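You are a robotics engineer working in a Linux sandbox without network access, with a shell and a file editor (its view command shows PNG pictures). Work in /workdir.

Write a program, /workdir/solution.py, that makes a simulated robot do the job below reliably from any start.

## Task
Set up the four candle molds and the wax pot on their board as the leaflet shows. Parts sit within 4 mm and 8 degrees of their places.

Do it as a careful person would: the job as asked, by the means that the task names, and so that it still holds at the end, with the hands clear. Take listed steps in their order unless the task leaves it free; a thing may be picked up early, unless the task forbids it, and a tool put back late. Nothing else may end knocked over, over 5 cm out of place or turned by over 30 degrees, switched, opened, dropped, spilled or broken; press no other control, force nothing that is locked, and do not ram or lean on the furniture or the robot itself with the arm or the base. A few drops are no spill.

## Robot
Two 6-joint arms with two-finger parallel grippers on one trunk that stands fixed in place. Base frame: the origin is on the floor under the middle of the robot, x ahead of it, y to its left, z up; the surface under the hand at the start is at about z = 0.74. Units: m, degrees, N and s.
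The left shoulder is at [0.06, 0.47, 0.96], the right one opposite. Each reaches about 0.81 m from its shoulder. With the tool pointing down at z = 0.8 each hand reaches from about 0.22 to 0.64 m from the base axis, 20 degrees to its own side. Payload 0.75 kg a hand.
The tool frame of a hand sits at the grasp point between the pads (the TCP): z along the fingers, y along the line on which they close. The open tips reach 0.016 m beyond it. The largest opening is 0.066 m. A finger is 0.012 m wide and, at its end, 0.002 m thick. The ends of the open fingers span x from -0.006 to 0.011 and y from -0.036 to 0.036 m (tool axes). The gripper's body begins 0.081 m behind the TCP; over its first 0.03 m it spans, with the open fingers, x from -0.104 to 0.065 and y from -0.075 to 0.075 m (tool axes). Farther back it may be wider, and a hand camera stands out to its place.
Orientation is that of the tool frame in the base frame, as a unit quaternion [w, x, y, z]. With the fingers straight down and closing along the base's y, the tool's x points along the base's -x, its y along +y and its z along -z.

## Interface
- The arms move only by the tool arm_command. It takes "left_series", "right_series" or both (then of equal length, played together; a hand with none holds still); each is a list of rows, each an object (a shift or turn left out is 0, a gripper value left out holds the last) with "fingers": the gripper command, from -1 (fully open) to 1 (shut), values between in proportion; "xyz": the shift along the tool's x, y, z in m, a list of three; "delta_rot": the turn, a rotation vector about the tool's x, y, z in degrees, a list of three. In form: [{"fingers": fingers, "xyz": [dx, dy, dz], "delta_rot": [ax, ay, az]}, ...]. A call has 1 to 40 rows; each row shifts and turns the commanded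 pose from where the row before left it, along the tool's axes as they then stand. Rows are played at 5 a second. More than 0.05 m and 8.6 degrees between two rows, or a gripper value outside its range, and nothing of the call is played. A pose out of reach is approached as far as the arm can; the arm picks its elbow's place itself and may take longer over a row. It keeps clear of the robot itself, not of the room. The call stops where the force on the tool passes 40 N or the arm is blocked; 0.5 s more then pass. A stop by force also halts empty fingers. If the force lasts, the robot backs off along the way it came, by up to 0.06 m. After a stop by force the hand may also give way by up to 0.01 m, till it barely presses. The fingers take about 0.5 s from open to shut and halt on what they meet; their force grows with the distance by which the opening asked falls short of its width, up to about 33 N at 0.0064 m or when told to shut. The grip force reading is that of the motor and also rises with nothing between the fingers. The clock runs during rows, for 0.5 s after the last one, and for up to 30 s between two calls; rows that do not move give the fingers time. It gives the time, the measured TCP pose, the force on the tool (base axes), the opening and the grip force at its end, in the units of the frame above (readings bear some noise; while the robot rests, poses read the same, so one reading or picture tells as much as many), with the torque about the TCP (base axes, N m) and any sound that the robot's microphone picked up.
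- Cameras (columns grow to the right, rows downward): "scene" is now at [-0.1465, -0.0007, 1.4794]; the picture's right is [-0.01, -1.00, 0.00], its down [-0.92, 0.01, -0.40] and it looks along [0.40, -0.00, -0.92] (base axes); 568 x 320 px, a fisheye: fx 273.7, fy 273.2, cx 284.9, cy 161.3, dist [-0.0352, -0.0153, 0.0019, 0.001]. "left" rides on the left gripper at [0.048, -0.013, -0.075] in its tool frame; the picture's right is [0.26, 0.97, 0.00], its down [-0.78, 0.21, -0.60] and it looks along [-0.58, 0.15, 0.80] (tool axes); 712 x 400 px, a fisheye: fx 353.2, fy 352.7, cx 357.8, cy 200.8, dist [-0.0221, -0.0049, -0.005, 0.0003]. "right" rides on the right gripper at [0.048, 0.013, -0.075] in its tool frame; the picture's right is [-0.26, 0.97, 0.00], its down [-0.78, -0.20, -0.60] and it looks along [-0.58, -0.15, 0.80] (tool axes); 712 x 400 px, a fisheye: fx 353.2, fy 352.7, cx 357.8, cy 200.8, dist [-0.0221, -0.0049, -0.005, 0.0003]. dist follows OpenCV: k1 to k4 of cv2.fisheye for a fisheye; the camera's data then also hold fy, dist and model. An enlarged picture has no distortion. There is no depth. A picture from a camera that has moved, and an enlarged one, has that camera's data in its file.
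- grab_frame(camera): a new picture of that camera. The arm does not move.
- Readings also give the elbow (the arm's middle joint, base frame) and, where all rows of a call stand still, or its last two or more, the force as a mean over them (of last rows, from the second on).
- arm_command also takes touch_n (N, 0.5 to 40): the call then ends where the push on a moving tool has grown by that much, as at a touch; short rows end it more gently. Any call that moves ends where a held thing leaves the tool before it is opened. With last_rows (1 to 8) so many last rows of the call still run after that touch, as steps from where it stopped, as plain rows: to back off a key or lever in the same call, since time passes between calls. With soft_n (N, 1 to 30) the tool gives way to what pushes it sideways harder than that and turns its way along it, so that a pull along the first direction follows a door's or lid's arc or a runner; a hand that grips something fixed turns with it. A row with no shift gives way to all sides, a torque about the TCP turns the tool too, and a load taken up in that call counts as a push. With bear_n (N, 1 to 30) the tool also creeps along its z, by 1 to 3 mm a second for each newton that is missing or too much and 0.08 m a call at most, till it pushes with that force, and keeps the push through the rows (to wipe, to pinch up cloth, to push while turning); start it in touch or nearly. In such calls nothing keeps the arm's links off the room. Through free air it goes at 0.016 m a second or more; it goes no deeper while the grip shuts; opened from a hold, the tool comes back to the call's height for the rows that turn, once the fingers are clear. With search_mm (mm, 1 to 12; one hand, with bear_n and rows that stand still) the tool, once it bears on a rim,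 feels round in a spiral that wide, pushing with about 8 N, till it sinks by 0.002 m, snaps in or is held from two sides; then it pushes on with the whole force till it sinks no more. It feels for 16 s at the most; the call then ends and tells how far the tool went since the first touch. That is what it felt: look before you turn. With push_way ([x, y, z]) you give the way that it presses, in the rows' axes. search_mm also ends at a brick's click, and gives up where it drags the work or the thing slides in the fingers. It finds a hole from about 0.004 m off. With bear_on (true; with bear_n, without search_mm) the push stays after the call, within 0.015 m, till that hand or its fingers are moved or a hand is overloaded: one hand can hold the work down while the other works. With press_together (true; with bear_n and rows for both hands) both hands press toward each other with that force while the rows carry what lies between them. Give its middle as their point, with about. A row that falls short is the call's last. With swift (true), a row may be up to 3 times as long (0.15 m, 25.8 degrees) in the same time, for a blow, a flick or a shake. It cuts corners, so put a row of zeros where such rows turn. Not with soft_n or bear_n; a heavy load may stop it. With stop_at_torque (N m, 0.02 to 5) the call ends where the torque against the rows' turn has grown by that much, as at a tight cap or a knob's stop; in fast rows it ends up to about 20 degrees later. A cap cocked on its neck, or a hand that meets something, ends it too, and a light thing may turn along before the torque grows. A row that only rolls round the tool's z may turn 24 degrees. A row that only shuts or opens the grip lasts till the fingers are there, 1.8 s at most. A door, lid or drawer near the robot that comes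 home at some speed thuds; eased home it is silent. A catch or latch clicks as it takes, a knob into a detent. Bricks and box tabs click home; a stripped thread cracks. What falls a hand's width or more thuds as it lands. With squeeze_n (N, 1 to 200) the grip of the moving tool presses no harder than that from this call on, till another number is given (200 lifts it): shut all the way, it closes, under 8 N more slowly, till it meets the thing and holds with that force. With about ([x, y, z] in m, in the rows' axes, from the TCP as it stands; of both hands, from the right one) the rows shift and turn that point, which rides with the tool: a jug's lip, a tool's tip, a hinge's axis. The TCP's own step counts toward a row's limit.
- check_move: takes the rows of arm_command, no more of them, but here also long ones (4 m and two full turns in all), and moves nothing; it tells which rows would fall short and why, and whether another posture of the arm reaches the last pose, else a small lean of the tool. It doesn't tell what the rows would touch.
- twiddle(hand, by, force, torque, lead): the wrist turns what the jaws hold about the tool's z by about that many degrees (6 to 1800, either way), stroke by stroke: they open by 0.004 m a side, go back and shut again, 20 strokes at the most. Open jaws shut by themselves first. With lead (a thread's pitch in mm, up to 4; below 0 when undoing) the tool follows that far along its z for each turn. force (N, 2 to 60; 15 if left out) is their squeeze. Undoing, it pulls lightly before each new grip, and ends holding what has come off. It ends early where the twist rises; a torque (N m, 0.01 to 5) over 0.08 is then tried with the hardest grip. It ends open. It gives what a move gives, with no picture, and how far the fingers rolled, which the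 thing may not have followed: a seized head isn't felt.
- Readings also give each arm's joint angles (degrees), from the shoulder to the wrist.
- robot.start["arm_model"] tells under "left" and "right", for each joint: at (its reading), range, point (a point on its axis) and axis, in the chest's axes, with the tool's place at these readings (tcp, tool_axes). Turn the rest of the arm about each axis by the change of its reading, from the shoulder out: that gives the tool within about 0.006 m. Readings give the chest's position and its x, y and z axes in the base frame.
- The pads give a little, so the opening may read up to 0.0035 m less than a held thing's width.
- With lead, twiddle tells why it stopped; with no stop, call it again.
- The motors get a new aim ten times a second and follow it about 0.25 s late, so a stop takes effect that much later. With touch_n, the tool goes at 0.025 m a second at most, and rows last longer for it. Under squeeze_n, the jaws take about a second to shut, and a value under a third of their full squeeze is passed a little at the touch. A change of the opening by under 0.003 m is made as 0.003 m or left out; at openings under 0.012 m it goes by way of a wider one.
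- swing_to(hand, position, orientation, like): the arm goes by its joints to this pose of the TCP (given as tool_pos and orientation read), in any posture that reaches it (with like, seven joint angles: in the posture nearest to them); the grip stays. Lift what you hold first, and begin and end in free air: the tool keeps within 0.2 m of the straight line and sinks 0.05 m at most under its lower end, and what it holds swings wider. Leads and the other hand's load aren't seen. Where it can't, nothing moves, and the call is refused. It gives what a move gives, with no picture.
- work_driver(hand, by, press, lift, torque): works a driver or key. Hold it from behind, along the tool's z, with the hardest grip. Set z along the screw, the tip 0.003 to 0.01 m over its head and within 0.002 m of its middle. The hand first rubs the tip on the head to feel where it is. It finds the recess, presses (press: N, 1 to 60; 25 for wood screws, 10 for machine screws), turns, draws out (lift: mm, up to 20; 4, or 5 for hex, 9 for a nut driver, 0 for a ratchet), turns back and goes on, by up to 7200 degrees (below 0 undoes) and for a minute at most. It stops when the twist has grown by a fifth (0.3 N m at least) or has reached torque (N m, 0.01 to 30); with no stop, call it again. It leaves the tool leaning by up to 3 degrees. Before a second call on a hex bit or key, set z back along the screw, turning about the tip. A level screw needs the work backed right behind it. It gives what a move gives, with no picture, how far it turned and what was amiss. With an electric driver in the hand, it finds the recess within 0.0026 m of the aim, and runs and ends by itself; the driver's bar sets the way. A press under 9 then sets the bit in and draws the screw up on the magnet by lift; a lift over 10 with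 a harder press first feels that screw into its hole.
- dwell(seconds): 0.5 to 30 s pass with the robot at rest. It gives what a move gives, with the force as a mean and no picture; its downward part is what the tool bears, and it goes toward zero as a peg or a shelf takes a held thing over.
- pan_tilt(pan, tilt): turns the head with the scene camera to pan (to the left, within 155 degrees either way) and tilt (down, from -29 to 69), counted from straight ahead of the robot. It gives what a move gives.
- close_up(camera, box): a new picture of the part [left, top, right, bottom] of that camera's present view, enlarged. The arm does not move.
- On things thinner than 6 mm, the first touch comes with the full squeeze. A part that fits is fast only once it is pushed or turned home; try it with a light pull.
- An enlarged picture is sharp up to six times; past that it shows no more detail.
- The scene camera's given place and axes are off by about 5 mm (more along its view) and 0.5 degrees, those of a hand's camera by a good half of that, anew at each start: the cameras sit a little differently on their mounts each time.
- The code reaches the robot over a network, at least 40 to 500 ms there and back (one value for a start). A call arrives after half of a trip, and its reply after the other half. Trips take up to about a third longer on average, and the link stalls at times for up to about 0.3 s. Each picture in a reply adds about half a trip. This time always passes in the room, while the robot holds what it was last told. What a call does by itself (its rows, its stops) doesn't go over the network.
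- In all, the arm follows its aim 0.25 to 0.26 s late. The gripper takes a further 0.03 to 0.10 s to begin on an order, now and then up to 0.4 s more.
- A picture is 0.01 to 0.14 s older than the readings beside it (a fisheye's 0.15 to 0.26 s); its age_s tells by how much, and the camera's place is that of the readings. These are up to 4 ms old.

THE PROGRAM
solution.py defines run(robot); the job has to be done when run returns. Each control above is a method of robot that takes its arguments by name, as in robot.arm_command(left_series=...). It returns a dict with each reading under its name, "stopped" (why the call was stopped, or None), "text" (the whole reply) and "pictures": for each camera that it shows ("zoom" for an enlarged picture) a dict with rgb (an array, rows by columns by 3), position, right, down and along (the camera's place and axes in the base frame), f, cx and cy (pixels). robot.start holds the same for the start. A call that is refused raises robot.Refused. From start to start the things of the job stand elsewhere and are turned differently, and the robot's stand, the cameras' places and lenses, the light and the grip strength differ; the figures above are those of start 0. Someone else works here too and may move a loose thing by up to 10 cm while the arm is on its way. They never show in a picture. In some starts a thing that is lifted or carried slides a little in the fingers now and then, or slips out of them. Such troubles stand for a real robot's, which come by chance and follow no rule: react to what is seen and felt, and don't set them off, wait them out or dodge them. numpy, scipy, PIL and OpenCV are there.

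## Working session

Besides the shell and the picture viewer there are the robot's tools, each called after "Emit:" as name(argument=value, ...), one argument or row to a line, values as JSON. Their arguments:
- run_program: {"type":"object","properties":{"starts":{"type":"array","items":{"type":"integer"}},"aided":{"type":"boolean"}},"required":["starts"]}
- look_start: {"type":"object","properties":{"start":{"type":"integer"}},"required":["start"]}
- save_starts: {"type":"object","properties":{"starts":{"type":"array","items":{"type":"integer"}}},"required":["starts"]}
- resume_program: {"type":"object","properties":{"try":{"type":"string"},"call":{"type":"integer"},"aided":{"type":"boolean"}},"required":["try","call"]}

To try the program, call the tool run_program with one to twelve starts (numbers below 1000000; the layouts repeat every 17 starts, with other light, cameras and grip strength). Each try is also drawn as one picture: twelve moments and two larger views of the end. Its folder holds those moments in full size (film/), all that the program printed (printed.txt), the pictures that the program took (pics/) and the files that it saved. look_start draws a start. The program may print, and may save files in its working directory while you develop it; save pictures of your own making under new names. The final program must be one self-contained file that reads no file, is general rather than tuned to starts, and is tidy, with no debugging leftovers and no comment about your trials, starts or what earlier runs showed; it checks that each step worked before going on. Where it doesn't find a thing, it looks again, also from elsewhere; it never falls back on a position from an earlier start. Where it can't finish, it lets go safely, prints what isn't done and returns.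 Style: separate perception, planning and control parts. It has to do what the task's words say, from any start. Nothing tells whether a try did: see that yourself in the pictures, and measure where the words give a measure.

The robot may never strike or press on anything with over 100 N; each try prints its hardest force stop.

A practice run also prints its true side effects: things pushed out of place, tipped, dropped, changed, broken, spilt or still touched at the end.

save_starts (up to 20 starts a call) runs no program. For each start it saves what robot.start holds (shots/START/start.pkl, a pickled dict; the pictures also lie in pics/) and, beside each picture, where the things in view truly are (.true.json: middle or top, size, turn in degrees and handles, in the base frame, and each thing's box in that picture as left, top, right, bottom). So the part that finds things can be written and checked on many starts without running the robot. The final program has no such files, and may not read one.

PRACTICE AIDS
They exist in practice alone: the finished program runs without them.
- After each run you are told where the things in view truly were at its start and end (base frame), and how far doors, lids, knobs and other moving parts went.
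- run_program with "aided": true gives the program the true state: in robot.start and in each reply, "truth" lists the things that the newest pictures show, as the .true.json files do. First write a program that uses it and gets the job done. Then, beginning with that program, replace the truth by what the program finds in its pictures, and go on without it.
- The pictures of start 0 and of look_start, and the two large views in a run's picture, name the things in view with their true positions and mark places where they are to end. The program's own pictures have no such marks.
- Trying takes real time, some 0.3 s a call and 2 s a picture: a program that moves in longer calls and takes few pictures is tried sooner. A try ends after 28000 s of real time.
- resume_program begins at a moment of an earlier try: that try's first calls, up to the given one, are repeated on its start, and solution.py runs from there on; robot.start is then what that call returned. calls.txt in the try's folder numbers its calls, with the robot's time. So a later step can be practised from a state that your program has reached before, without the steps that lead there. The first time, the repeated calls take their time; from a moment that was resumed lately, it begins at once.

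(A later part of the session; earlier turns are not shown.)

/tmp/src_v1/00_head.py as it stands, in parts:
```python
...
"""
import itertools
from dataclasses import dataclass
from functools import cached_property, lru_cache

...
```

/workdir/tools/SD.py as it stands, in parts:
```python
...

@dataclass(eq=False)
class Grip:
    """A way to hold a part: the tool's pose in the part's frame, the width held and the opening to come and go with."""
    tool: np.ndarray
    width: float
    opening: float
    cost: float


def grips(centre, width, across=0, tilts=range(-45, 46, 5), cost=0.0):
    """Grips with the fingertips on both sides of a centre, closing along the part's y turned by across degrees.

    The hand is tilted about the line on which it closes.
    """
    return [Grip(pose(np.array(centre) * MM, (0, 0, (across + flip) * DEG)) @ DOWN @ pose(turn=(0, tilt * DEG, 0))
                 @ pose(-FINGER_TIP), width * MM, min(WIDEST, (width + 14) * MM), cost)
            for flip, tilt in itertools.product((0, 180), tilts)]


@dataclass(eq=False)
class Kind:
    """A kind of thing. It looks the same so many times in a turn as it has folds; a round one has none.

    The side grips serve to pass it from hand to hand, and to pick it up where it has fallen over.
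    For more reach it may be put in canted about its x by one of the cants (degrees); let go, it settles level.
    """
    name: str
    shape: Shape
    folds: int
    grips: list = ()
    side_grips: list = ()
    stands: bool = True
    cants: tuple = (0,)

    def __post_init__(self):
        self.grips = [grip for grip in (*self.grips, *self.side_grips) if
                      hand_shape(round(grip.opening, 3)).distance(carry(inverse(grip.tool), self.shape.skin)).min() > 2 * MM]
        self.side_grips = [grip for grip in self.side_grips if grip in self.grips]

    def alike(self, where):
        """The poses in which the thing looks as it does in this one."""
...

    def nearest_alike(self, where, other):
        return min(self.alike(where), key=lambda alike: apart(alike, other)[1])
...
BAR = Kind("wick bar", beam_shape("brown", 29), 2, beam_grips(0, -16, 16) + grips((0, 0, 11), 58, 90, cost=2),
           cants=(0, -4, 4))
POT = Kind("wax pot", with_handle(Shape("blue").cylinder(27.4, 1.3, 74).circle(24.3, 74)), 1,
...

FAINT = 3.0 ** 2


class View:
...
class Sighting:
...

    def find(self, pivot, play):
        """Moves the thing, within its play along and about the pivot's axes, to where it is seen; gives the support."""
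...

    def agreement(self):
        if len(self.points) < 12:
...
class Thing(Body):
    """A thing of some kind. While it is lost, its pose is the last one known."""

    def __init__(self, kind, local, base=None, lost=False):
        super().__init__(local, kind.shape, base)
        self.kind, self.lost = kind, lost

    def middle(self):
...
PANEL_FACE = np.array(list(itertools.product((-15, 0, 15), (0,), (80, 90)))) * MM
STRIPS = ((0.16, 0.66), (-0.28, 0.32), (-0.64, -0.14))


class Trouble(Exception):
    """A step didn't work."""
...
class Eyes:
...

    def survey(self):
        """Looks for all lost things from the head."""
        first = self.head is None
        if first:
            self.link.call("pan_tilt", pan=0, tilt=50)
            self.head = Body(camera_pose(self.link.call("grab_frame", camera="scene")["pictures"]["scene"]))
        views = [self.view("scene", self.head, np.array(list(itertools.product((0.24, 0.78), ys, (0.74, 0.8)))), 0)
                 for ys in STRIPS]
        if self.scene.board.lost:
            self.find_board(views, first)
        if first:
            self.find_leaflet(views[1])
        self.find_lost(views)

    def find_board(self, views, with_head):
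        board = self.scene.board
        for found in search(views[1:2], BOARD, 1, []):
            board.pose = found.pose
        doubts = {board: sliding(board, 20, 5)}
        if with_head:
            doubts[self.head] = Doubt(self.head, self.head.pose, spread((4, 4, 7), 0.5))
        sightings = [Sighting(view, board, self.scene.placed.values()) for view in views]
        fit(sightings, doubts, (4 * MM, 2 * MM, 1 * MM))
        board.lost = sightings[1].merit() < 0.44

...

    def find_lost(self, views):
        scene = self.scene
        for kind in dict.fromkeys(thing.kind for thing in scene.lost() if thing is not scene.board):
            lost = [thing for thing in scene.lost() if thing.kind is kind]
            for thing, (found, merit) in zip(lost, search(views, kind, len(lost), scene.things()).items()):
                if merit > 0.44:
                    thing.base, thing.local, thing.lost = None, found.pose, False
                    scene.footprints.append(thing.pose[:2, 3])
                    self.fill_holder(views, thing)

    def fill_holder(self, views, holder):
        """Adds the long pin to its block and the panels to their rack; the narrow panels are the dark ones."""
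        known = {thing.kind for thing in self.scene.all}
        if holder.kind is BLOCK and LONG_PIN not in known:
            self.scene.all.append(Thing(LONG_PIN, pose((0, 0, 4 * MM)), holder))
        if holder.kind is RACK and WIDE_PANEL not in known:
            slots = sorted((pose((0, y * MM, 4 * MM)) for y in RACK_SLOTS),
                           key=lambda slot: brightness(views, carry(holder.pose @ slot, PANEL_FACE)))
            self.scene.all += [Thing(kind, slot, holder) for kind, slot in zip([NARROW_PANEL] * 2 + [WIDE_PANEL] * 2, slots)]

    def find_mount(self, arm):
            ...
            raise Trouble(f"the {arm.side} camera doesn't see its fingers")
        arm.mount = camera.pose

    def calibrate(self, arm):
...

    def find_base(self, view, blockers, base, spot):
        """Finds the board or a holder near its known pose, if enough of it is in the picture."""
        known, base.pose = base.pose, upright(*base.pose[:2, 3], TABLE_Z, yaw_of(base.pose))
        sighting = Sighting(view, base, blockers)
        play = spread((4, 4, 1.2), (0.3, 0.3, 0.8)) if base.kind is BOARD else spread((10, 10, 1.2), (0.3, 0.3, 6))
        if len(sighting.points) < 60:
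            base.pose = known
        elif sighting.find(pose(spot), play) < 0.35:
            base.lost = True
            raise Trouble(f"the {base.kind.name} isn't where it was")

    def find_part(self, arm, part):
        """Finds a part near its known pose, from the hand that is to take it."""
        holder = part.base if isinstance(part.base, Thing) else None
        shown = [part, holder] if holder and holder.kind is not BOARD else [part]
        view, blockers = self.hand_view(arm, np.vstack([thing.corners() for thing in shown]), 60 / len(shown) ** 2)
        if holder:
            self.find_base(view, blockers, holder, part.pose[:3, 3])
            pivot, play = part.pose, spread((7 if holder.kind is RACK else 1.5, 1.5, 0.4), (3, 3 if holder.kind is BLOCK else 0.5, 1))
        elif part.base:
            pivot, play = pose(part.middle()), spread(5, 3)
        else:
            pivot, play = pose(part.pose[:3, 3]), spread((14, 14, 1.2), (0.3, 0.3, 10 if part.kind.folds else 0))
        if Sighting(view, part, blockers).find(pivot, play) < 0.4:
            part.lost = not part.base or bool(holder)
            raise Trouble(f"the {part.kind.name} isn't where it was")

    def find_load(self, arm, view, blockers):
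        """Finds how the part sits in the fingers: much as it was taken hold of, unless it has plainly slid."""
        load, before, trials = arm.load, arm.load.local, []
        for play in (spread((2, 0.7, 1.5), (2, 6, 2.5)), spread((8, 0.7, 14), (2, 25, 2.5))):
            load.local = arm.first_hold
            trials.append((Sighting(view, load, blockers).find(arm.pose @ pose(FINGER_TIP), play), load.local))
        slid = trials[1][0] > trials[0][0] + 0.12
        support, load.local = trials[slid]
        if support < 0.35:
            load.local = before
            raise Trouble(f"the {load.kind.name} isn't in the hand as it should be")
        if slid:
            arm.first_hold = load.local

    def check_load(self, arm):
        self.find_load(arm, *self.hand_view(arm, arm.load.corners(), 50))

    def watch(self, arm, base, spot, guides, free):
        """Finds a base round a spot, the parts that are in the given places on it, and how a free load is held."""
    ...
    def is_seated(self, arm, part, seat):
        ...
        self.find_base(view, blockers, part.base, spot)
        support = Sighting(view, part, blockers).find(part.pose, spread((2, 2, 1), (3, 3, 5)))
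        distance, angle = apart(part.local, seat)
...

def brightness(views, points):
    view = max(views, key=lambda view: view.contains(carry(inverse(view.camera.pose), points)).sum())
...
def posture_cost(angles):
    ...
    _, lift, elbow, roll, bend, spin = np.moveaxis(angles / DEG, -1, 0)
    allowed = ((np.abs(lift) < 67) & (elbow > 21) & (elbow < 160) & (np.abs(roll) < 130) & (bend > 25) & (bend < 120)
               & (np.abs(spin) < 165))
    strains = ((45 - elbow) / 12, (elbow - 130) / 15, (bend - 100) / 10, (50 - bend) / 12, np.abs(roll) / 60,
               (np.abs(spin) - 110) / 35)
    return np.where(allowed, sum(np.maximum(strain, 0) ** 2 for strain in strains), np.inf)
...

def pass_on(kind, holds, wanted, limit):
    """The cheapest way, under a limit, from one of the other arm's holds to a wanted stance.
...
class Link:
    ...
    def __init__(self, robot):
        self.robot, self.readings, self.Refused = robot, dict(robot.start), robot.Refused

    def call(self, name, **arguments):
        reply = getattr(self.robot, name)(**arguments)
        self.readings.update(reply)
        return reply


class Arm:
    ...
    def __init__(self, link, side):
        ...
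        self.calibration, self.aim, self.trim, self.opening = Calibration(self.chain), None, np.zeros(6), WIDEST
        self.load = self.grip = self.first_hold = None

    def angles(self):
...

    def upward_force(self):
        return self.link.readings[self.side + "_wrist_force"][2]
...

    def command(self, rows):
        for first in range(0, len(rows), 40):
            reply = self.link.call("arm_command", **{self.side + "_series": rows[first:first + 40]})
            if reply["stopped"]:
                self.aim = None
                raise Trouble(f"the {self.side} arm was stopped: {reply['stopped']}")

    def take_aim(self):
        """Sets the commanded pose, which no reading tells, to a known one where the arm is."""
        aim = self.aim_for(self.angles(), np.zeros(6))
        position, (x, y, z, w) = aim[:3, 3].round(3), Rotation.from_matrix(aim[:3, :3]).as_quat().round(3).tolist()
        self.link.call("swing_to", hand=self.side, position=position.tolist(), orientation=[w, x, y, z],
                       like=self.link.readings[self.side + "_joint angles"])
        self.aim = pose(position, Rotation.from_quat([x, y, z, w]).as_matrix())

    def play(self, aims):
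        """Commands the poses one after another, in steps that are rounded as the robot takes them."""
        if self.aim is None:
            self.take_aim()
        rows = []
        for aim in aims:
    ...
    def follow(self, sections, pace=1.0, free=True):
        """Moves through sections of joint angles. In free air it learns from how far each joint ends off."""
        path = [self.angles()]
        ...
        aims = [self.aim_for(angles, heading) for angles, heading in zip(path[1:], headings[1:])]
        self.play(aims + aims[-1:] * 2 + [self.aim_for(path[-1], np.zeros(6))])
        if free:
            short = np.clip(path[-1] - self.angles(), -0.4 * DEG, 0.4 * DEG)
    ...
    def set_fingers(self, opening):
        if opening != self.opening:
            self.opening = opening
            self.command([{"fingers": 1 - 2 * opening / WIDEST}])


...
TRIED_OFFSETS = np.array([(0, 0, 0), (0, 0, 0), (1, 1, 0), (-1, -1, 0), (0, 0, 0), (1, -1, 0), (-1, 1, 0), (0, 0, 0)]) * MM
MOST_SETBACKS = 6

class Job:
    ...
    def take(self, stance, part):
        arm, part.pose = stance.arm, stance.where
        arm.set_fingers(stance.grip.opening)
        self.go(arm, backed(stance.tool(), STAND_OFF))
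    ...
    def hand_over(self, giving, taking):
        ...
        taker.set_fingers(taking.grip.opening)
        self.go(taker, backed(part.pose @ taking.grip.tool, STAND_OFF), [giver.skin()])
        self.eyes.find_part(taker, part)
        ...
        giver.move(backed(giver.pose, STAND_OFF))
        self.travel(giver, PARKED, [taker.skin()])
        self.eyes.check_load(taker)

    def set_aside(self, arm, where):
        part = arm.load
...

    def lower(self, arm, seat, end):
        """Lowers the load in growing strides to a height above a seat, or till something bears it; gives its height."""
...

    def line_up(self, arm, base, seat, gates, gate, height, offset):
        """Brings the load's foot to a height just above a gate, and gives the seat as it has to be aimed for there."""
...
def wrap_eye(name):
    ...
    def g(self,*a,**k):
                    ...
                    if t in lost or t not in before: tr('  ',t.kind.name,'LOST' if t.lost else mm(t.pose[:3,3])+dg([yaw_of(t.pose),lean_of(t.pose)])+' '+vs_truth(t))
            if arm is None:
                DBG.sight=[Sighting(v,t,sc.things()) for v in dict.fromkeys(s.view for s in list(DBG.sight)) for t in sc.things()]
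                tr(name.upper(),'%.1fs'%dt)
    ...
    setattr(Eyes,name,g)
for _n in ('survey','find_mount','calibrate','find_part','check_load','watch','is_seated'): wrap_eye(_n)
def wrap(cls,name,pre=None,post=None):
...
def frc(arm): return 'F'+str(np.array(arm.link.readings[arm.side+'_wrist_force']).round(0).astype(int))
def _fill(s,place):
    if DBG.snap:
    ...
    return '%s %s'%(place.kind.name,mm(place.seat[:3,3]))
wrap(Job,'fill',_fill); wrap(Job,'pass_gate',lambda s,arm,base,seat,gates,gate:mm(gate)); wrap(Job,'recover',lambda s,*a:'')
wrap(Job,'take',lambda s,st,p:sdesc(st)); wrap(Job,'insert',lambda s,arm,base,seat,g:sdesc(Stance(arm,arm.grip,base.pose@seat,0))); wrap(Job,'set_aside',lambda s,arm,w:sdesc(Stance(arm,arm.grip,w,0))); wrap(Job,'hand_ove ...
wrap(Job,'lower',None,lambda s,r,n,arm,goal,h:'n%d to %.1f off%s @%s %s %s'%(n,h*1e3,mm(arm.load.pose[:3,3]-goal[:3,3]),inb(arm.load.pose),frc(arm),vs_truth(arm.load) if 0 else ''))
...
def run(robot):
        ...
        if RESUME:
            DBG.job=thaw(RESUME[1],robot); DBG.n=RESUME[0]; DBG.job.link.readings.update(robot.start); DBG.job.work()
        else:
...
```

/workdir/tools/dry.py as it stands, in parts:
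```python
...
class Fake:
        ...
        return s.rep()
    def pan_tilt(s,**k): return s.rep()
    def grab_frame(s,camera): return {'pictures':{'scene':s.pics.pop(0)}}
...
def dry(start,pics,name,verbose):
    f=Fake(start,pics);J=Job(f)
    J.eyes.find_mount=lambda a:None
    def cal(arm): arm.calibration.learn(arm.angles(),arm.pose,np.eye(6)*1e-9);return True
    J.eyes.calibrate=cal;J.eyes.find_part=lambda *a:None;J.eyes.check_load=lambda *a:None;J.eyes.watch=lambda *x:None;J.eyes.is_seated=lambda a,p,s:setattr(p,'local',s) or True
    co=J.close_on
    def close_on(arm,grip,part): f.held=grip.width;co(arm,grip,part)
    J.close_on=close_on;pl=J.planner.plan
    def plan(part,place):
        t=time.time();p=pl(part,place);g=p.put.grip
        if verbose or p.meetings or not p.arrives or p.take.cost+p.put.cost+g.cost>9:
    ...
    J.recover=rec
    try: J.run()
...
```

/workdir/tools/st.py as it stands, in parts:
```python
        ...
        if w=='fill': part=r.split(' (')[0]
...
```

```bash
cd /workdir/tools; cat > e1.py <<'EOF'
from ed import *
rep('src/00_head.py','import itertools\n','import itertools\nfrom collections import Counter\n')
# ---- view
sub(V,'    def find(self, pivot, play):','    def agreement(self):','''    def find(self, pivot, *plays):
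        """Moves the thing, within its play along and about the pivot's axes, to where it is seen; gives the support.

        Each further play is a wider one, which counts only if it explains the picture clearly better.
        """
        start, best = self.thing.pose, (-1.0, None)
        for play in plays:
            if best[0] + CLEARLY_BETTER < 1:
                self.thing.pose = start
                doubt = Doubt(self.thing, pivot, play / 2.5 + spread(0.05, 0.02))
                self.pick_edges()
                self.thing.pose = self.sweep(pivot, play) @ start
                fit([self], {self.thing: doubt})
                if (support := self.support()) > best[0] + CLEARLY_BETTER:
                    best = support, self.thing.pose
        support, self.thing.pose = best
        return support

''')
rep(V,'FAINT = 3.0 ** 2\n','FAINT = 3.0 ** 2\nCLEARLY_BETTER = 0.12\n')
# ---- kinds
rep(KI,'cants=(0, -4, 4))','cants=(0, -4, 4, -8, 8))')
rep(KI,'''    def nearest_alike(self''','''    def resting(self, turned):
        """The pose, turned like this one, in which the thing touches the ground with its middle over the origin."""
        corners = self.shape.corners @ turned[:3, :3].T
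        return pose(-np.r_[turned[:2, :3] @ self.shape.middle, corners[:, 2].min()], turned[:3, :3])

    def nearest_alike(self''')
# ---- search
rep(SE,'''    """A thing of some kind. While it is lost, its pose is the last one known."""''','''    """A thing of some kind. While it is lost, its pose is the last one known.

    Its berths are the poses on other things in which it has sat, or was about to.
    """''')
rep(SE,'''        self.kind, self.lost = kind, lost
''','''        self.kind, self.lost, self.handled = kind, lost, False
        self.berths = {base: local} if base else {}
''')
# ---- eyes
rep(EY,'''STRIPS = ((0.16, 0.66), (-0.28, 0.32), (-0.64, -0.14))
''','''STRIPS = ((0.16, 0.66), (-0.28, 0.32), (-0.64, -0.14))
HEAD_TURNS = ((0, 50), (8, 60), (-8, 42))
LEAST_MERIT = 0.44
''')
sub(EY,'    def survey(self):','    def find_board(','''    def survey(self):
        """Looks for all lost things from the head, which turns another way if it doesn't find the board."""
        for pan, tilt in HEAD_TURNS:
            turned = self.head is None
            if turned:
                self.link.call("pan_tilt", pan=pan, tilt=tilt)
                self.head = Body(camera_pose(self.link.call("grab_frame", camera="scene")["pictures"]["scene"]))
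            views = [self.view("scene", self.head, np.array(list(itertools.product((0.24, 0.78), ys, (0.74, 0.8)))), 0)
                     for ys in STRIPS]
            if self.scene.board.lost:
                self.find_board(views, turned)
            if not self.scene.board.lost:
                if turned:
                    self.find_leaflet(views[1])
                return self.find_lost(views)
            self.head = None
        raise Trouble("the board isn't to be seen")

    def scan(self, arm, spot):
        """Looks for all lost things round a spot from a hand."""
        self.find_lost([self.hand_view(arm, spot + 0.15 * np.c_[QUADRANTS, [0] * 4], 0)[0]])

''')
rep(EY,'sightings[1].merit() < 0.44','sightings[1].merit() < LEAST_MERIT')
sub(EY,'    def find_lost(self, views):','    def fill_holder(','''    def find_lost(self, views):
        scene = self.scene
        for thing in scene.lost():
            self.find_in_berth(views, thing)
        for kind in dict.fromkeys(thing.kind for thing in scene.lost()):
            lost = [thing for thing in scene.lost() if thing.kind is kind]
            for thing, (found, merit) in zip(lost, search(views, kind, len(lost), scene.things()).items()):
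                if merit > LEAST_MERIT:
                    thing.base, thing.local, thing.lost = None, found.pose, False
                    scene.footprints.append(thing.pose[:2, 3])
                    self.fill_holder(views, thing)

    def find_in_berth(self, views, thing):
        for view, (base, local) in itertools.product(views, thing.berths.items()):
            trial = Thing(thing.kind, local, base)
            sighting = Sighting(view, trial, self.scene.things())
            if thing.lost and sighting.find(trial.pose, spread((5, 3, 4), (4, 4, 3))) and sighting.merit() > LEAST_MERIT:
                thing.base, thing.local, thing.lost = base, local, False

''')
sub(EY,'    def find_base(self','    def check_load(','''    def find_base(self, view, blockers, base, spot):
        """Finds the board or a holder near its known pose, if enough of it is in the picture."""
        known, base.pose = base.pose, upright(*base.pose[:2, 3], TABLE_Z, yaw_of(base.pose))
        sighting, (shift, turn) = Sighting(view, base, blockers), (4, 0.8) if base.kind is BOARD else (10, 6)
        if len(sighting.points) < 60:
            base.pose = known
        elif sighting.find(pose(spot), *plays_on_table(shift, turn)) < 0.35:
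            base.lost = True
            raise Trouble(f"the {base.kind.name} isn't where it was")

    def find_part(self, arm, part):
        """Finds a part near its known pose, from the hand that is to take it."""
        holder = part.base if isinstance(part.base, Thing) else None
        shown = [part, holder] if holder and holder.kind is not BOARD else [part]
        view, blockers = self.hand_view(arm, np.vstack([thing.corners() for thing in shown]), 60 / len(shown) ** 2)
        if holder:
            self.find_base(view, blockers, holder, part.pose[:3, 3])
            pivot, plays = part.pose, (PLAY_IN[holder.kind], spread((9, 4, 8), 7))
        elif part.base:
            pivot, plays = pose(part.middle()), (spread(5, 3), spread(10, 6))
        else:
            pivot, plays = pose(part.pose[:3, 3]), plays_on_table(14, 10 if part.kind.folds else 0)
        if Sighting(view, part, blockers).find(pivot, *plays) < 0.4:
            part.lost = not part.base or bool(holder)
            raise Trouble(f"the {part.kind.name} isn't where it was")

    def find_load(self, arm, view, blockers):
        """Finds how the part sits in the fingers: much as it was taken hold of, unless it has plainly slid."""
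        load, before, tips = arm.load, arm.load.local, pose(FINGER_TIP)
        load.local = arm.first_hold
        if Sighting(view, load, blockers).find(arm.pose @ tips, *PLAYS_IN_HAND) < 0.35:
            load.local = before
            raise Trouble(f"the {load.kind.name} isn't in the hand as it should be")
        slide, turn = apart(inverse(arm.first_hold) @ tips, inverse(load.local) @ tips)
        if slide > 3 * MM or turn > 7 * DEG:
            arm.first_hold = load.local
        if slide > 12 * MM or turn > 12 * DEG:
            raise Trouble(f"the {load.kind.name} has slid far in the fingers")

''')
rep(EY,'''LEAST_MERIT = 0.44
''','''LEAST_MERIT = 0.44
PLAY_IN = {RACK: spread((7, 1.5, 0.4), (3, 0.5, 1)), BLOCK: spread((1.5, 1.5, 0.4), (3, 3, 1)),
           BOARD: spread((2, 2, 1), (3, 3, 5))}
PLAYS_IN_HAND = (spread((2, 0.7, 1.5), (2, 6, 2.5)), spread((8, 0.7, 14), (2, 25, 2.5)),
                 spread((20, 0.7, 25), (2, 60, 2.5)))
''')
rep(EY,'find(part.pose, spread((2, 2, 1), (3, 3, 5)))','find(part.pose, PLAY_IN[BOARD], spread((6, 6, 10), (10, 10, 20)))')
rep(EY,'''def brightness(views''','''def plays_on_table(shift, turn):
    """How far a thing on the table may seem to be off: first with the camera's height taken as known, then not."""
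    return spread((shift, shift, 1.2), (0.3, 0.3, turn)), spread((shift + 3, shift + 3, 8), (1, 1, turn))


def brightness(views''')
rep(EY,'        arm.mount = camera.pose\n','        arm.mount, arm.mount_measured = camera.pose, True\n')
# ---- plan
rep(PL,'(np.abs(lift) < 67)','(np.abs(lift) < 69)')
rep(PL,'''np.abs(roll) / 60,
               (np.abs(spin) - 110) / 35)''','''np.abs(roll) / 60,
               (np.abs(spin) - 110) / 35, (np.abs(lift) - 64) / 3)''')
sub(PL,'@dataclass(eq=False)\nclass Plan:','def pass_on(','''@dataclass(eq=False)
class Plan:
    """How a part is taken and put down, and the pairs of stances that pass it from hand to hand in between."""
    take: Stance
    put: Stance
    meetings: tuple = ()
    arrives: bool = True


class Stances:
    """The ways in which an arm can hold a part at a pose, or one that looks alike, and lift it by some height."""

    def __init__(self, arm, kind, grips, where, lift, cloud, extras=0.0, cants=(0,)):
        self.arm, self.grips, self.cloud, self.best = arm, grips, cloud, {}
        self.poses = np.array([canted(alike, cant) for alike in kind.alike(where) for cant in cants])
        tools = self.poses[None] @ np.array([grip.tool for grip in grips])[:, None]
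        costs = [posture_cost(arm.calibration.solve(at)) for at in (tools, raised(tools, lift), backed(tools, STAND_OFF))]
        leans = np.arccos(np.clip(-tools[..., 2, 2], -1, 1))
        self.costs = np.mean(costs, axis=0) + (leans / (25 * DEG)) ** 2 + np.reshape(extras, (-1, 1))
        self.costs += np.resize(np.divide(cants, 3) ** 2, len(self.poses))
        self.bounds = self.costs.min(axis=1)

    def with_grip(self, index):
        """The best stance with one of the grips that keeps the hand clear of other things."""
        if index not in self.best:
            grip = self.grips[index]
            best = Stance(self.arm, grip, None, np.inf)
            for i in np.argsort(self.costs[index]):
                if self.costs[index, i] >= best.cost:
                    break
                tool = self.poses[i] @ grip.tool
                gap = min(clearance(tool, grip.opening, self.cloud), clearance(tool, grip.width, self.cloud),
                          clearance(backed(tool, STAND_OFF), grip.opening, self.cloud) - 6 * MM)
                cost = self.costs[index, i] + (max(0, 12 * MM - gap) / (4 * MM)) ** 2
                if gap > 1.5 * MM and cost < best.cost:
                    best = Stance(self.arm, grip, self.poses[i], cost)
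            self.best[index] = best
        return self.best[index]

    def all(self):
        return sorted((stance for stance in map(self.with_grip, range(len(self.grips))) if stance.cost < np.inf),
                      key=lambda stance: stance.cost + stance.grip.cost)


class Holding(Stances):
    """The one way in which an arm holds a part already."""

    def __init__(self, arm, grips):
        self.arm, self.grips = arm, grips
        self.bounds = np.array([0 if grip is arm.grip else np.inf for grip in grips])
        self.best = {index: Stance(arm, grip, None, self.bounds[index]) for index, grip in enumerate(grips)}


def same_grip(all_takes, all_puts):
    """The cheapest cost and pair of stances that share an arm and a grip."""
    best = np.inf, None, None
    for takes, puts in itertools.product(all_takes, all_puts):
        bounds = takes.bounds + puts.bounds + [grip.cost for grip in takes.grips]
        for index in np.argsort(bounds):
            if takes.arm is not puts.arm or bounds[index] >= best[0]:
                break
            take, put = takes.with_grip(index), puts.with_grip(index)
            best = min(best, (take.cost + put.cost + take.grip.cost, take, put), key=lambda option: option[0])
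    return best


class Planner:
    def __init__(self, scene, arms):
        self.scene, self.arms = scene, arms

    def nearest_arm(self, point):
        return min(self.arms, key=lambda arm: arm.stretch_to(point))

    def next_place(self, places):
        """The open place of the leaflet's earliest unfinished step that is the hardest to reach."""
        def stretch(place):
            point = self.scene.seat(place)[:3, 3]
            return self.nearest_arm(point).stretch_to(point)

        still_open = [place for place in places if place not in self.scene.placed]
        return max((place for place in still_open if place.kind is still_open[0].kind), key=stretch)

    def parts_for(self, place, places):
        """The loose parts that fit a place, best first.

        That is one in a hand, else one handled before, else the one as far left among them as the place among its like.
        """
        parts = sorted(self.scene.loose(place.kind), key=lambda part: part.pose[1, 3])
        others = [other for other in places if other.kind is place.kind and other not in self.scene.placed]
        rank = sum(self.scene.seat(other)[1, 3] < self.scene.seat(place)[1, 3] - 0.01 for other in others)
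        return ([part for part in parts if part.base in self.arms]
                or sorted(parts, key=lambda part: (not part.handled, abs(parts.index(part) - rank))))

    def guides_offset(self, guides):
        """How far the tops of the parts in the given places stand aside from where they belong, on the board."""
        offsets = [np.zeros(3)] * (not guides)
        for guide in guides:
            top = (0, 0, guide.kind.shape.size[2])
            offsets.append(carry(self.scene.placed[guide].local, top) - carry(guide.seat, top))
        return np.mean(offsets, axis=0) * (1, 1, 0)

    def plan(self, part, place, setbacks):
        """The easiest way to bring a part to a place, or None. The more setbacks, the sooner it is gripped anew."""
        kind, cloud, holder = part.kind, self.scene.cloud(without=part), part.base if part.base in self.arms else None
        grips = kind.grips + ([holder.grip] if holder else [])
        takes = [Holding(holder, grips)] if holder else [Stances(arm, kind, grips, part.pose, LIFT, cloud) for arm in self.arms]
        blind = [blind_cost(kind, grip) for grip in grips]
        puts = [Stances(arm, kind, grips, self.scene.seat(place), max(place.gates) + HOVER, cloud, blind, kind.cants)
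                for arm in self.arms]
        cost, take, put = same_grip(takes, puts)
        options = [(cost + (4 * setbacks ** 2 if holder else 0), Plan(take, put))]
        if options[0][0] > 14:
            options.append(self.by_table(kind, takes, puts, cloud) if kind.stands else self.by_air(kind, takes, puts))
        cost, plan = min(options, key=lambda option: option[0])
        return plan if cost < np.inf else None

    def free_poses(self, kind, cloud):
        """Upright poses for a thing at a few free spots amid the others on the table, which both arms reach well."""
        table = ConvexHull([self.scene.leaflet.pose[:2, 3], *self.scene.footprints]).equations
        spots = np.array(list(itertools.product(np.arange(0.26, 0.7, 0.015), np.arange(-0.2, 0.21, 0.015))))
        spots = spots[(spots @ table[:, :2].T + table[:, 2] < 0).all(axis=1)]
        room = KDTree(cloud[:, :2]).query(spots)[0] - np.linalg.norm(kind.shape.corners[:, :2], axis=1).max()
        awkward = sum(arm.stretch_to(spots) ** 2 for arm in self.arms) + 3 * np.maximum(0, 0.03 - room)
        roomy, yaws = room > 8 * MM, np.arange(0, 360 / kind.folds, 30) * DEG if kind.folds else (0,)
        return [upright(*spots[roomy][index], TABLE_Z, yaw)
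                for index in peaks(spots[roomy], -awkward[roomy], 0.05, 6) for yaw in yaws]

    def by_table(self, kind, takes, puts, cloud):
        """The cost of moving a part by way of a free spot on the table, and the plan for getting it there."""
        best = np.inf, None
        for where in self.free_poses(kind, cloud):
            there = [Stances(arm, kind, puts[0].grips, where, LIFT, cloud) for arm in self.arms]
            cost, take, put = same_grip(takes, there)
            cost += 6 + same_grip(there, puts)[0] if cost < best[0] else np.inf
            if cost < best[0]:
                best = cost, Plan(take, put, arrives=False)
        return best

    def by_air(self, kind, takes, puts):
        """The cost and plan of passing a part from hand to hand, by way of its side grips where once won't do."""
        best, ends = (np.inf, None), {stances.arm: stances.all()[:16] for stances in puts}
        holds = [(take.cost + take.grip.cost, take, take, ()) for stances in takes for take in stances.all()]
        for _ in range(3):
            holds.sort(key=lambda hold: hold[0])
            for arm in self.arms:
                for put in ends[arm]:
                    cost, _, take, meetings = pass_on(kind, holds, put, best[0])
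                    if cost < best[0]:
                        best = cost, Plan(take, put, meetings)
            holds = [pass_on(kind, holds, Stance(arm, grip, None, 0), best[0] - MEETING_COST)
                     for arm in self.arms for grip in kind.side_grips]
        return best

    def resting_place(self, arm):
        """A pose on the table in which the arm can put its load down: upright if it can be, else as it hangs."""
        kind, cloud = arm.load.kind, self.scene.cloud(without=arm.load)
        for rest, where in itertools.product((np.eye(4), kind.resting(DOWN @ arm.load.local)), self.free_poses(kind, cloud)):
            for stance in Stances(arm, kind, [arm.grip], where @ rest, LIFT, cloud).all():
                return stance.where
        raise Trouble(f"there is no room to put the {kind.name} down")

    def route(self, arm, goal):
        """The sections of a path in joint angles to the goal's, as low as it can be while it clears all things."""
        start = arm.angles()
        cloud = np.vstack([self.scene.cloud(without=arm.load), *(other.skin() for other in self.arms if other is not arm)])
        lowest = min(arm.calibration.forward(angles)[2, 3] for angles in (start, goal))
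        best = -np.inf, None
        for level in lowest + np.arange(0, 0.3, 0.03):
            up, down = climb(arm, start, level), climb(arm, goal, level)
            across = np.linspace(up[-1], down[-1], int(np.abs(down[-1] - up[-1]).max() / (2 * DEG)) + 2)
            gap = np.inf
            for angles in across:
                gap = min(gap, loaded_clearance(arm, angles, cloud))
                if gap <= best[0]:
                    break
            if gap > best[0]:
                best = gap, (up[1:], across[1:], down[-2::-1])
            if gap > 22 * MM:
                break
        return best[1]

    def viewing_postures(self, arm, spots, heights):
        """Easy postures in which the hand's camera looks down on one of the spots, the plainest first."""
        cloud, options = self.scene.cloud(), []
        for spot, height, yaw, tilt, roll in itertools.product(spots, heights, range(-135, 136, 45), (-25, 0, 25), (-20, 0, 20)):
            tool = pose(turn=(0, 0, yaw * DEG)) @ DOWN @ pose(turn=(roll * DEG, tilt * DEG, 0))
            sight = tool[:3, :3] @ (-0.3, 0, 0.95)
            tool[:3, 3] = spot + sight * height / sight[2] - tool[:3, :3] @ arm.mount[:3, 3]
            angles = arm.calibration.solve(tool)
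            if posture_cost(angles) < 3 and angles[2] > 38 * DEG and clearance(raised(tool, -20 * MM), WIDEST, cloud) > 30 * MM:
                options.append((abs(tilt) + abs(roll) + abs(yaw) / 3 - 1000 * height, angles))
        return [angles for _, angles in sorted(options, key=lambda option: option[0])]

    def calibration_posture(self, arm, tried):
        """A posture for seeing the board: first a plain one, then the one about which the calibration knows least."""
        spots = carry(self.scene.board.pose, [(along, 0, BOARD_TOP * MM) for along in (-0.14, 0, 0.12)])
        postures = [angles for angles in self.viewing_postures(arm, spots, (0.17, 0.22))
                    if all(np.abs(angles - other).max() > 10 * DEG for other in tried)]
        if not postures:
            raise Trouble(f"the {arm.side} hand can't get a view of the board")
        return max(postures if tried else postures[:1],
                   key=lambda angles: np.linalg.norm(arm.calibration.deviations(angles) / spread(1, 0.3)))


''')
# ---- control
rep(CO,'''        self.robot, self.readings, self.Refused = robot, dict(robot.start), robot.Refused

    def call(self, name, **arguments):
        reply = getattr(self.robot, name)(**arguments)
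        self.readings.update(reply)
        return reply
''','''        self.robot, self.readings = robot, dict(robot.start)

    def call(self, name, **arguments):
        try:
            reply = getattr(self.robot, name)(**arguments)
        except self.robot.Refused as refusal:
            raise Trouble(f"{name} was refused: {refusal}") from refusal
        self.readings.update(reply)
        return reply
''')
rep(CO,'''        self.load = self.grip = self.first_hold = None
''','''        self.mount_measured, self.load, self.grip, self.first_hold = False, None, None, None
''')
rep(CO,'''    def upward_force(self):''','''    def stretch_to(self, points):
        return np.linalg.norm(points[..., :2] - self.chain.shoulder[:2], axis=-1)

    def upward_force(self):''')
sub(CO,'    def command(self, rows):','    def play(self','''    def command(self, rows):
        aim, self.aim = self.aim, None
        for first in range(0, len(rows), 40):
            reply = self.link.call("arm_command", **{self.side + "_series": rows[first:first + 40]})
            if reply["stopped"]:
                raise Trouble(reply["stopped"])
        self.aim = aim

    def take_aim(self):
        """Sets the commanded pose, which no reading tells, to a known one where the arm is."""
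        aim = self.aim_for(self.angles(), np.zeros(6))
        position, (x, y, z, w) = aim[:3, 3].round(3), Rotation.from_matrix(aim[:3, :3]).as_quat().round(3).tolist()
        try:
            self.link.call("swing_to", hand=self.side, position=position.tolist(), orientation=[w, x, y, z],
                           like=self.link.readings[self.side + "_joint angles"])
            self.aim = pose(position, Rotation.from_quat([x, y, z, w]).as_matrix())
        except Trouble:
            self.aim = tool_pose(self.link.readings, self.side)

''')
rep(CO,'''        self.play(aims + aims[-1:] * 2 + [self.aim_for(path[-1], np.zeros(6))])
''','''        stretched = path[-1][2] < 45 * DEG
        self.play(aims + aims[-1:] * 2 + [self.aim_for(path[-1], np.zeros(6))] * (4 if stretched else 1))
''')
rep(CO,'''        """Moves through sections of joint angles. In free air it learns from how far each joint ends off."""''','''        """Moves through sections of joint angles and comes to rest, which takes a stretched arm longer.

        In free air it learns from how far each joint ends off.
        """''')
rep(CO,'''        if opening != self.opening:
            self.opening = opening
            self.command([{"fingers": 1 - 2 * opening / WIDEST}])''','''        if opening != self.opening:
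            self.opening = None
            self.command([{"fingers": 1 - 2 * opening / WIDEST}])
            self.opening = opening''') if 0 else None
# ---- job
sub(JO,'MOST_SETBACKS = 6','    def close_on(','''SCAN_SPOTS = np.array(list(itertools.product((0.34, 0.55), (-0.42, -0.14, 0.14, 0.42), (TABLE_Z,))))
MOST_ATTEMPTS = 8


class Job:
    def __init__(self, robot):
        self.link, self.scene, self.places = Link(robot), Scene(), leaflet_steps()
        self.arms = [Arm(self.link, side) for side in ("left", "right")]
        self.eyes, self.planner = Eyes(self.link, self.scene), Planner(self.scene, self.arms)

    def run(self):
        for task in (self.work, self.withdraw):
            try:
                task()
            except Trouble as trouble:
                print(f"Giving up: {trouble}.")
        undone = Counter(place.kind.name for place in self.places if place not in self.scene.placed)
        print("Not in place: " + ", ".join(f"{count} x {name}" for name, count in undone.items()) if undone
              else "All parts are in place.")

    def work(self):
        while len(self.scene.placed) < len(self.places):
            self.next_step()

    def next_step(self):
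        """Fills the next place. After a setback it takes stock and tries again."""
        setbacks, upset = 0, False
        for _ in range(MOST_ATTEMPTS):
            try:
                if upset:
                    self.recover()
                self.get_bearings(setbacks)
                upset = False
                if self.fill(self.planner.next_place(self.places), setbacks):
                    return
            except Trouble as trouble:
                print(f"Setback: {trouble}.")
                setbacks, upset = setbacks + 1, True
        raise Trouble("too many setbacks")

    def withdraw(self):
        """Puts down what is still held and takes the hands away."""
        self.free_hands()
        for arm in self.arms:
            if arm.load:
                where = self.planner.resting_place(arm)
                self.go(arm, arm.pose_for(raised(where, HOVER)))
                self.set_down(arm, where)
            self.park(arm)

    def free_hands(self):
        """Notes what has slipped from the fingers, and takes the empty hands away."""
        self.link.call("dwell", seconds=1)
        for arm in self.arms:
            if arm.load and arm.width() < 1.5 * MM:
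                arm.load.put_on(None)
                arm.load.lost, arm.load = True, None
            if not arm.load and not is_parked(arm):
                arm.set_fingers(max(arm.opening, arm.width()))
                with suppress(Trouble):
                    arm.move(backed(arm.pose, 30 * MM))
                self.park(arm)

    def recover(self):
        """Frees the hands after a setback. One that holds a part rises with it and takes the grip as it now is."""
        self.free_hands()
        for arm in self.arms:
            if arm.load:
                self.travel(arm, climb(arm, arm.angles(), CLEAR_HEIGHT)[-1])
                self.eyes.check_load(arm)
                arm.grip = Grip(inverse(arm.load.local), arm.grip.width, arm.grip.opening, 0)

    def get_bearings(self, setbacks):
        """Finds out what isn't known: where the cameras sit, where the things are and how the arms' readings are off."""
        for arm in self.arms:
            if not arm.mount_measured:
                self.travel(arm, PARKED + np.array([0, 0, 0, 0, 0, 20 * DEG]) * setbacks)
                self.eyes.find_mount(arm)
        if self.scene.board.lost or (self.scene.lost() and setbacks % 3 < 2):
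            for arm in self.arms:
                self.park(arm)
            self.eyes.survey()
        for arm in self.arms[::-1]:
            self.calibrate(arm)
        if self.scene.lost():
            self.comb_table(self.scene.lost()[0].pose[:3, 3])

    def calibrate(self, arm):
        tried = []
        while len(arm.calibration.samples) < 5:
            if len(tried) == 10:
                self.scene.board.lost = True
                raise Trouble(f"the {arm.side} camera doesn't find the board")
            tried.append(self.planner.calibration_posture(arm, tried))
            self.go(arm, arm.calibration.forward(tried[-1]))
            self.eyes.calibrate(arm)

    def comb_table(self, last_seen):
        """Looks for lost things from the hands, outward from where one was last seen."""
        for spot in sorted(SCAN_SPOTS, key=lambda spot: np.linalg.norm(spot - last_seen)):
            arm = self.planner.nearest_arm(spot)
            if self.scene.lost() and not arm.load and self.look_at(arm, spot, 0.26):
                self.eyes.scan(arm, spot)

    def look_at(self, arm, spot, height):
        """Brings a hand's camera to a height above a spot; tells whether it could."""
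        postures = self.planner.viewing_postures(arm, [spot], [height])
        if postures:
            self.go(arm, arm.calibration.forward(postures[0]))
        return bool(postures)

    def travel(self, arm, angles):
        arm.follow(self.planner.route(arm, angles), 0.6 if arm.load else 1.0)

    def park(self, arm):
        if not is_parked(arm):
            self.travel(arm, PARKED)

    def go(self, arm, tool, alone=True):
        """Brings a hand to a pose over the top of everything; if alone, with the other hand out of the way."""
        for other in self.arms:
            if other is not arm and alone:
                self.park(other)
        angles = arm.calibration.solve(tool)
        if not np.isfinite(angles).all():
            raise Trouble(f"the {arm.side} arm doesn't reach there")
        self.travel(arm, angles)

    def fill(self, place, setbacks):
        """Brings a part to a place, or as far as a spot on the table on the way there; tells whether it has arrived."""
        for part in self.planner.parts_for(place, self.places):
            if plan := self.planner.plan(part, place, setbacks):
                break
        else:
            raise Trouble(f"no {place.kind.name} is to be seen that a hand can bring to its place")
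        arm, seat = plan.put.arm, inverse(self.scene.board.pose) @ plan.put.where
        if not plan.take.arm.load:
            self.take(plan.take, part)
        for giving, taking in plan.meetings:
            self.hand_over(giving, taking)
        if plan.arrives:
            self.insert(arm, seat, place)
            self.confirm(arm, part, place)
        else:
            self.go(arm, arm.pose_for(raised(plan.put.where, HOVER)))
            self.eyes.check_load(arm)
            self.set_down(arm, plan.put.where)
        return plan.arrives

    def confirm(self, arm, part, place):
        """Checks that a part sits in its place, if need be with a second look from higher up."""
        if not (self.eyes.is_seated(arm, part) or self.look_at(arm, part.middle(), 0.17) and self.eyes.is_seated(arm, part)):
            raise Trouble(f"the {part.kind.name} doesn't sit in its place")
        self.scene.placed[place] = part
        print(f"Placed a {part.kind.name}.")

''')
rep(JO,'''        arm, part.pose = stance.arm, stance.where
''','''        arm, part.pose, part.handled = stance.arm, stance.where, True
''')
rep(JO,'''taking.grip.tool, STAND_OFF), [giver.skin()])''','''taking.grip.tool, STAND_OFF), alone=False)''')
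rep(JO,'self.travel(giver, PARKED, [taker.skin()])','self.park(giver)')
sub(JO,'    def set_aside(self','    def lower(','''    def set_down(self, arm, where):
        self.lower(arm, where, 0)
        arm.load.base, arm.load.local = None, shifted(where, (arm.load.pose - where)[:3, 3] * (1, 1, 0))
        self.let_go(arm)

''')
sub(JO,'    def line_up(self',None,'''    def line_up(self, arm, seat, gates, gate, height, offset):
        """Brings the load's foot to a height just above a gate, and gives the seat as it has to be aimed for there."""
        board, free = self.scene.board, gate == max(gates)
        for _ in range(3):
            self.eyes.watch(arm, raised(board.pose @ seat, gate)[:3, 3], gates[gate], free)
            goal = board.pose @ shifted(seat, self.planner.guides_offset(gates[gate]) + offset)
            tool, foot = arm.pose_for(raised(goal, height)), arm.load.local[:3, 3]
            near = arm.miss(tool, foot) < 2.5 * MM or not free
            arm.settle(tool, foot, (0.6 if near else 1.5) * MM, free)
            if near:
                break
        return goal

    def pass_gate(self, arm, seat, gates, gate):
        """Lowers the load through a gate to the next one or to its seat, trying to each side where it is held up."""
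        end, rim = max((other + 3 * MM for other in gates if other < gate), default=0), gate
        for attempt, offset in enumerate(TRIED_OFFSETS):
            goal = self.line_up(arm, seat, gates, gate, rim + 3 * MM, offset)
            height = self.lower(arm, goal, end)
            if height < end + np.clip(0.4 * (gate - end), (2.2 + 0.2 * attempt) * MM, 8 * MM):
                return
            rim = max(gate, height)
            arm.move(arm.pose_for(raised(goal, rim + 4 * MM)), free=False)
        raise Trouble(f"the {arm.load.kind.name} doesn't go in")

    def insert(self, arm, seat, place):
        """Puts the load into a place; the seat is that of the place, turned or canted as the load is to go in."""
        board, part = self.scene.board, arm.load
        self.go(arm, arm.pose_for(raised(board.pose @ seat, max(place.gates) + HOVER)))
        part.berths[board] = part.kind.nearest_alike(place.seat, seat)
        for gate in sorted(place.gates, reverse=True):
            self.pass_gate(arm, seat, place.gates, gate)
        part.put_on(board)
        self.let_go(arm)


def is_parked(arm):
    return np.abs(arm.angles() - PARKED).max() < 5 * DEG


def run(robot):
    Job(robot).run()
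''')
rep(JO,'MOST_ATTEMPTS = 8\n','CLEAR_HEIGHT = 0.98\nMOST_ATTEMPTS = 8\n')
rep('src/00_head.py','from dataclasses','from contextlib import suppress\nfrom dataclasses')
sub(EY,'    def watch(self','def plays_on_table','''    def watch(self, arm, spot, guides, free):
        """Finds the board round a spot, the parts that are in the given places on it, and how a free load is held."""
        parts = [self.scene.placed[guide] for guide in guides]
        points = np.vstack([square_round(spot, 0.06), *(part.corners() for part in (*parts, arm.load))])
        view, blockers = self.hand_view(arm, points, 25)
        if free:
            self.find_load(arm, view, blockers)
        self.find_base(view, blockers, self.scene.board, spot)
        for part in parts:
            before = part.local
            if Sighting(view, part, blockers).find(part.pose, spread((1.5, 1.5, 0.5), (2, 2, 3))) < 0.4:
                part.local = before

    def is_seated(self, arm, part):
        """Finds a part that has been let go at its berth on the board, and tells whether it sits there."""
        seat = part.local = part.berths[self.scene.board]
        spot = part.pose[:3, 3]
        view, blockers = self.hand_view(arm, np.vstack([part.corners(), square_round(spot, 0.05)]), 25)
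        self.find_base(view, blockers, self.scene.board, spot)
        support = Sighting(view, part, blockers).find(part.pose, PLAY_IN[BOARD], spread((6, 6, 10), (10, 10, 20)))
        distance, angle = apart(part.local, seat)
        return support > 0.4 and distance < 3.5 * MM and angle < 7 * DEG


def square_round(spot, half):
    return spot + half * np.c_[QUADRANTS, np.zeros(4)]


''')
rep(EY,'spot + 0.15 * np.c_[QUADRANTS, [0] * 4]','square_round(spot, 0.15)')
# ---- debug harness
rep(DB,'def _fill(s,place):','def _fill(s,place,n):')
rep(DB,'lambda s,arm,base,seat,gates,gate:mm(gate)','lambda s,arm,seat,gates,gate:mm(gate)')
rep(DB,"lambda s,arm,base,seat,g:sdesc(Stance(arm,arm.grip,base.pose@seat,0))); wrap(Job,'set_aside'","lambda s,arm,seat,g:sdesc(Stance(arm,arm.grip,s.scene.board.pose@seat,0))); wrap(Job,'set_down'")
rep(DB,"for _n in ('survey',","for _n in ('survey','scan',")
rep(DB,"            if arm is None:\n","            if arm is None or name=='scan':\n")
rep(DB,"            if arm:\n","            if arm and name!='scan':\n")
rep(DB,"DBG.job.link.readings.update(robot.start); DBG.job.work()","DBG.job.link.readings.update(robot.start); DBG.job.run()")
rep('tools/st.py',"'set_aside'","'set_down'")
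rep('tools/st.py',"if w=='pass_gate': gate=r;tries=0","if w in('pass_gate','set_down'): gate=r[:8];tries=0")
rep('tools/st.py',"('placed','Placed','EXC')","('placed','Placed','EXC','All parts')")
rep('tools/dry.py',"J.eyes.is_seated=lambda a,p,s:setattr(p,'local',s) or True","J.eyes.is_seated=lambda a,p:setattr(p,'local',p.berths[J.scene.board]) or True")
rep('tools/dry.py',"J.eyes.find_mount=lambda a:None","J.eyes.find_mount=lambda a:setattr(a,'mount_measured',True)")
rep('tools/dry.py',"def plan(part,place):\n        t=time.time();p=pl(part,place);g=p.put.grip","def plan(part,place,n):\n        t=time.time();p=pl(part,place,n)\n        if not p: print('  no plan',part.kind.name);return\n        g=p.put.grip")
rep('tools/dry.py',"    def pan_tilt(","    def dwell(s,**k): return s.rep()\n    def pan_tilt(")
rep('tools/dry.py',"    try: J.run()","    import S;S.print=lambda m:m.startswith('Placed') or print('  >',m)\n    try: J.run()")
EOF
python3 e1.py && python3 build.py && cat ba.py | head -20; cat > skip.py <<'EOF'

_init=Job.__init__
def init(self,robot):
    _init(self,robot)
    st=int(os.getcwd().split('start')[-1])
    if st//17%2==1: self.places=self.places[8:]
Job.__init__=init
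EOF
ls ../runs | grep 013
```

```text
from S import *
import S
from lg import *
np.set_printoptions(precision=3,suppress=True,linewidth=200)
def draw(view,sightings,gamma=0.7,scale=1):
    im=(255*(view.rgb/255).clip(0,1)**gamma).astype(np.uint8)
    if scale!=1: im=cv2.resize(im,None,fx=scale,fy=scale,interpolation=cv2.INTER_CUBIC)
    for s in sightings:
        s.pick_edges(most=2000)
        if len(s.points)==0: continue
        s.measure(4)
        ok=((np.abs(s.offsets)<max(1.2,0.3*MM*s.scale()))&(s.weights>0)).any(axis=1)
        for p,o in zip(s.pixels,ok):
            cv2.circle(im,tuple((((p+0.5)*scale-0.5)*16).astype(int)),20,(0,255,255) if o else (255,0,255),-1,cv2.LINE_AA,4)
    return im
def old_board_shape(p):
    s=Shape('wood',2.5)
    s.rectangle(200,50,34).rectangle(200,50,p['base']).block(200,50,0,34)
    s.spacing=1.5
    px=p['px']
013_start17
013_start19
013_start20
013_start21
013_start22
013_start23
013_start24
013_start25
013_start26
013_start28
013_start29
013_start32
```

```bash
cd /workdir/tools; export OMP_NUM_THREADS=1 OPENBLAS_NUM_THREADS=1; (python3 dry.py 0 17 19 20 21 22 23 > /tmp/d1.txt 2>&1 &) ; python3 dry.py 0 24 25 26 28 29 32 > /tmp/d2.txt 2>&1; sleep 20; cat /tmp/d1.txt /tmp/d2.txt | grep -v '^        ' | cut -c1-130
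```

```text
17
  votive mold    r ln45 l59 e 56 c 3.9 | r ln45 l65 e 43 c 9.6 w45 g0.0  0.1s
  wick bar       r ln35 l43 e 93 c 2.0 | r ln35 l65 e 34 c 7.6 w16 g0.0  0.4s
  > All parts are in place.
  calls 304 time 856 cpu 34
19
Traceback (most recent call last):
  File "/workdir/tools/dry.py", line 62, in <module>
    L=load('../runs/013_start%d'%st);dry(L['start'],[l['pic'] for l in L['log'][:4]],st,int(sys.argv[1]))
  File "/workdir/tools/dry.py", line 56, in dry
    try: J.run()
  File "/workdir/tools/S.py", line 1799, in run
    task()
    ~~~~^^
  File "/workdir/tools/S.py", line 1808, in work
    self.next_step()
    ~~~~~~~~~~~~~~^^
  File "/workdir/tools/S.py", line 1817, in next_step
    self.get_bearings(setbacks)
    ~~~~~~~~~~~~~~~~~^^^^^^^^^^
  File "/workdir/tools/S.py", line 1867, in get_bearings
    self.eyes.survey()
    ~~~~~~~~~~~~~~~~^^
  File "/workdir/tools/S.py", line 1006, in survey
    self.head = Body(camera_pose(self.link.call("grab_frame", camera="scene")["pictures"]["scene"]))
  File "/workdir/tools/S.py", line 1643, in call
    reply = getattr(self.robot, name)(**arguments)
  File "/workdir/tools/dry.py", line 29, in grab_frame
    def grab_frame(s,camera): return {'pictures':{'scene':s.pics.pop(0)}}
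IndexError: pop from empty list
24
  narrow panel   l ln35 l23 e110 c 5.9 | l ln35 l55 e 48 c15.7 w4 g0.0  5.9s
  bridge         l ln20 l46 e 78 c 3.1 | l ln20 l56 e 36 c 7.2 cant4 w16 g0.0  0.9s
  short wick pin l ln35 l53 e 59 c 2.4 | l ln35 l65 e 32 c 6.8 w4 g0.0  0.3s
  > All parts are in place.
  calls 309 time 945 cpu 42
25
  wick bar       l ln20 l65 e 41 c 1.1 | l ln20 l39 e 81 c 4.3 w16 g4.0  0.7s
  > All parts are in place.
  calls 300 time 858 cpu 33
26
  > All parts are in place.
  calls 300 time 838 cpu 36
28
  wide panel     l ln20 l32 e 88 c 0.6 | r ln25 l56 e 43 c 3.4 w59 g2.0 AIR
  wide panel     l ln35 l54 e 59 c 2.5 | r ln35 l64 e 32 c 5.5 w4 g0.0 AIR
  narrow panel   l ln40 l56 e 59 c 3.6 | r ln30 l49 e 59 c 9.2 w4 g0.0 AIR
  narrow panel   l ln55 l27 e138 c 9.9 | r ln20 l52 e 50 c 2.8 w4 g0.0 AIR
  bridge         l ln10 l20 e130 c 1.2 | l ln10 l42 e 85 c 0.2 w16 g0.0 TABLE 3.8s
  bridge         r ln15 l62 e 46 c 0.4 | r ln19 l58 e 31 c22.6 cant12 w16 g0.0  4.7s
  long wick pin  l ln50 l39 e 94 c 4.1 | r ln30 l46 e 56 c 3.2 w14 g0.0 AIR
  wick bar       r ln20 l36 e 99 c 3.7 | r ln20 l62 e 35 c 5.2 w16 g4.0  0.1s
  wick bar       r ln 0 l52 e 63 c 0.0 | r ln 0 l55 e 57 c 0.0 w16 g0.0 TABLE 2.6s
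  wick bar       r ln 5 l42 e 85 c 0.0 | r ln 5 l52 e 63 c 0.0 w16 g0.0 TABLE 2.9s
  wax pot        r ln 0 l25 e105 c 0.0 | r ln 0 l39 e 79 c 0.0 w55 g0.0 TABLE 0.5s
  > All parts are in place.
  calls 453 time 1466 cpu 92
29
  > All parts are in place.
  calls 300 time 873 cpu 32
32
Traceback (most recent call last):
  File "/workdir/tools/dry.py", line 62, in <module>
    L=load('../runs/013_start%d'%st);dry(L['start'],[l['pic'] for l in L['log'][:4]],st,int(sys.argv[1]))
  File "/workdir/tools/dry.py", line 56, in dry
    try: J.run()
  File "/workdir/tools/S.py", line 1799, in run
    task()
    ~~~~^^
  File "/workdir/tools/S.py", line 1808, in work
    self.next_step()
    ~~~~~~~~~~~~~~^^
  File "/workdir/tools/S.py", line 1817, in next_step
    self.get_bearings(setbacks)
    ~~~~~~~~~~~~~~~~~^^^^^^^^^^
  File "/workdir/tools/S.py", line 1867, in get_bearings
    self.eyes.survey()
    ~~~~~~~~~~~~~~~~^^
  File "/workdir/tools/S.py", line 1006, in survey
    self.head = Body(camera_pose(self.link.call("grab_frame", camera="scene")["pictures"]["scene"]))
  File "/workdir/tools/S.py", line 1643, in call
    reply = getattr(self.robot, name)(**arguments)
  File "/workdir/tools/dry.py", line 29, in grab_frame
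    def grab_frame(s,camera): return {'pictures':{'scene':s.pics.pop(0)}}
IndexError: pop from empty list
```

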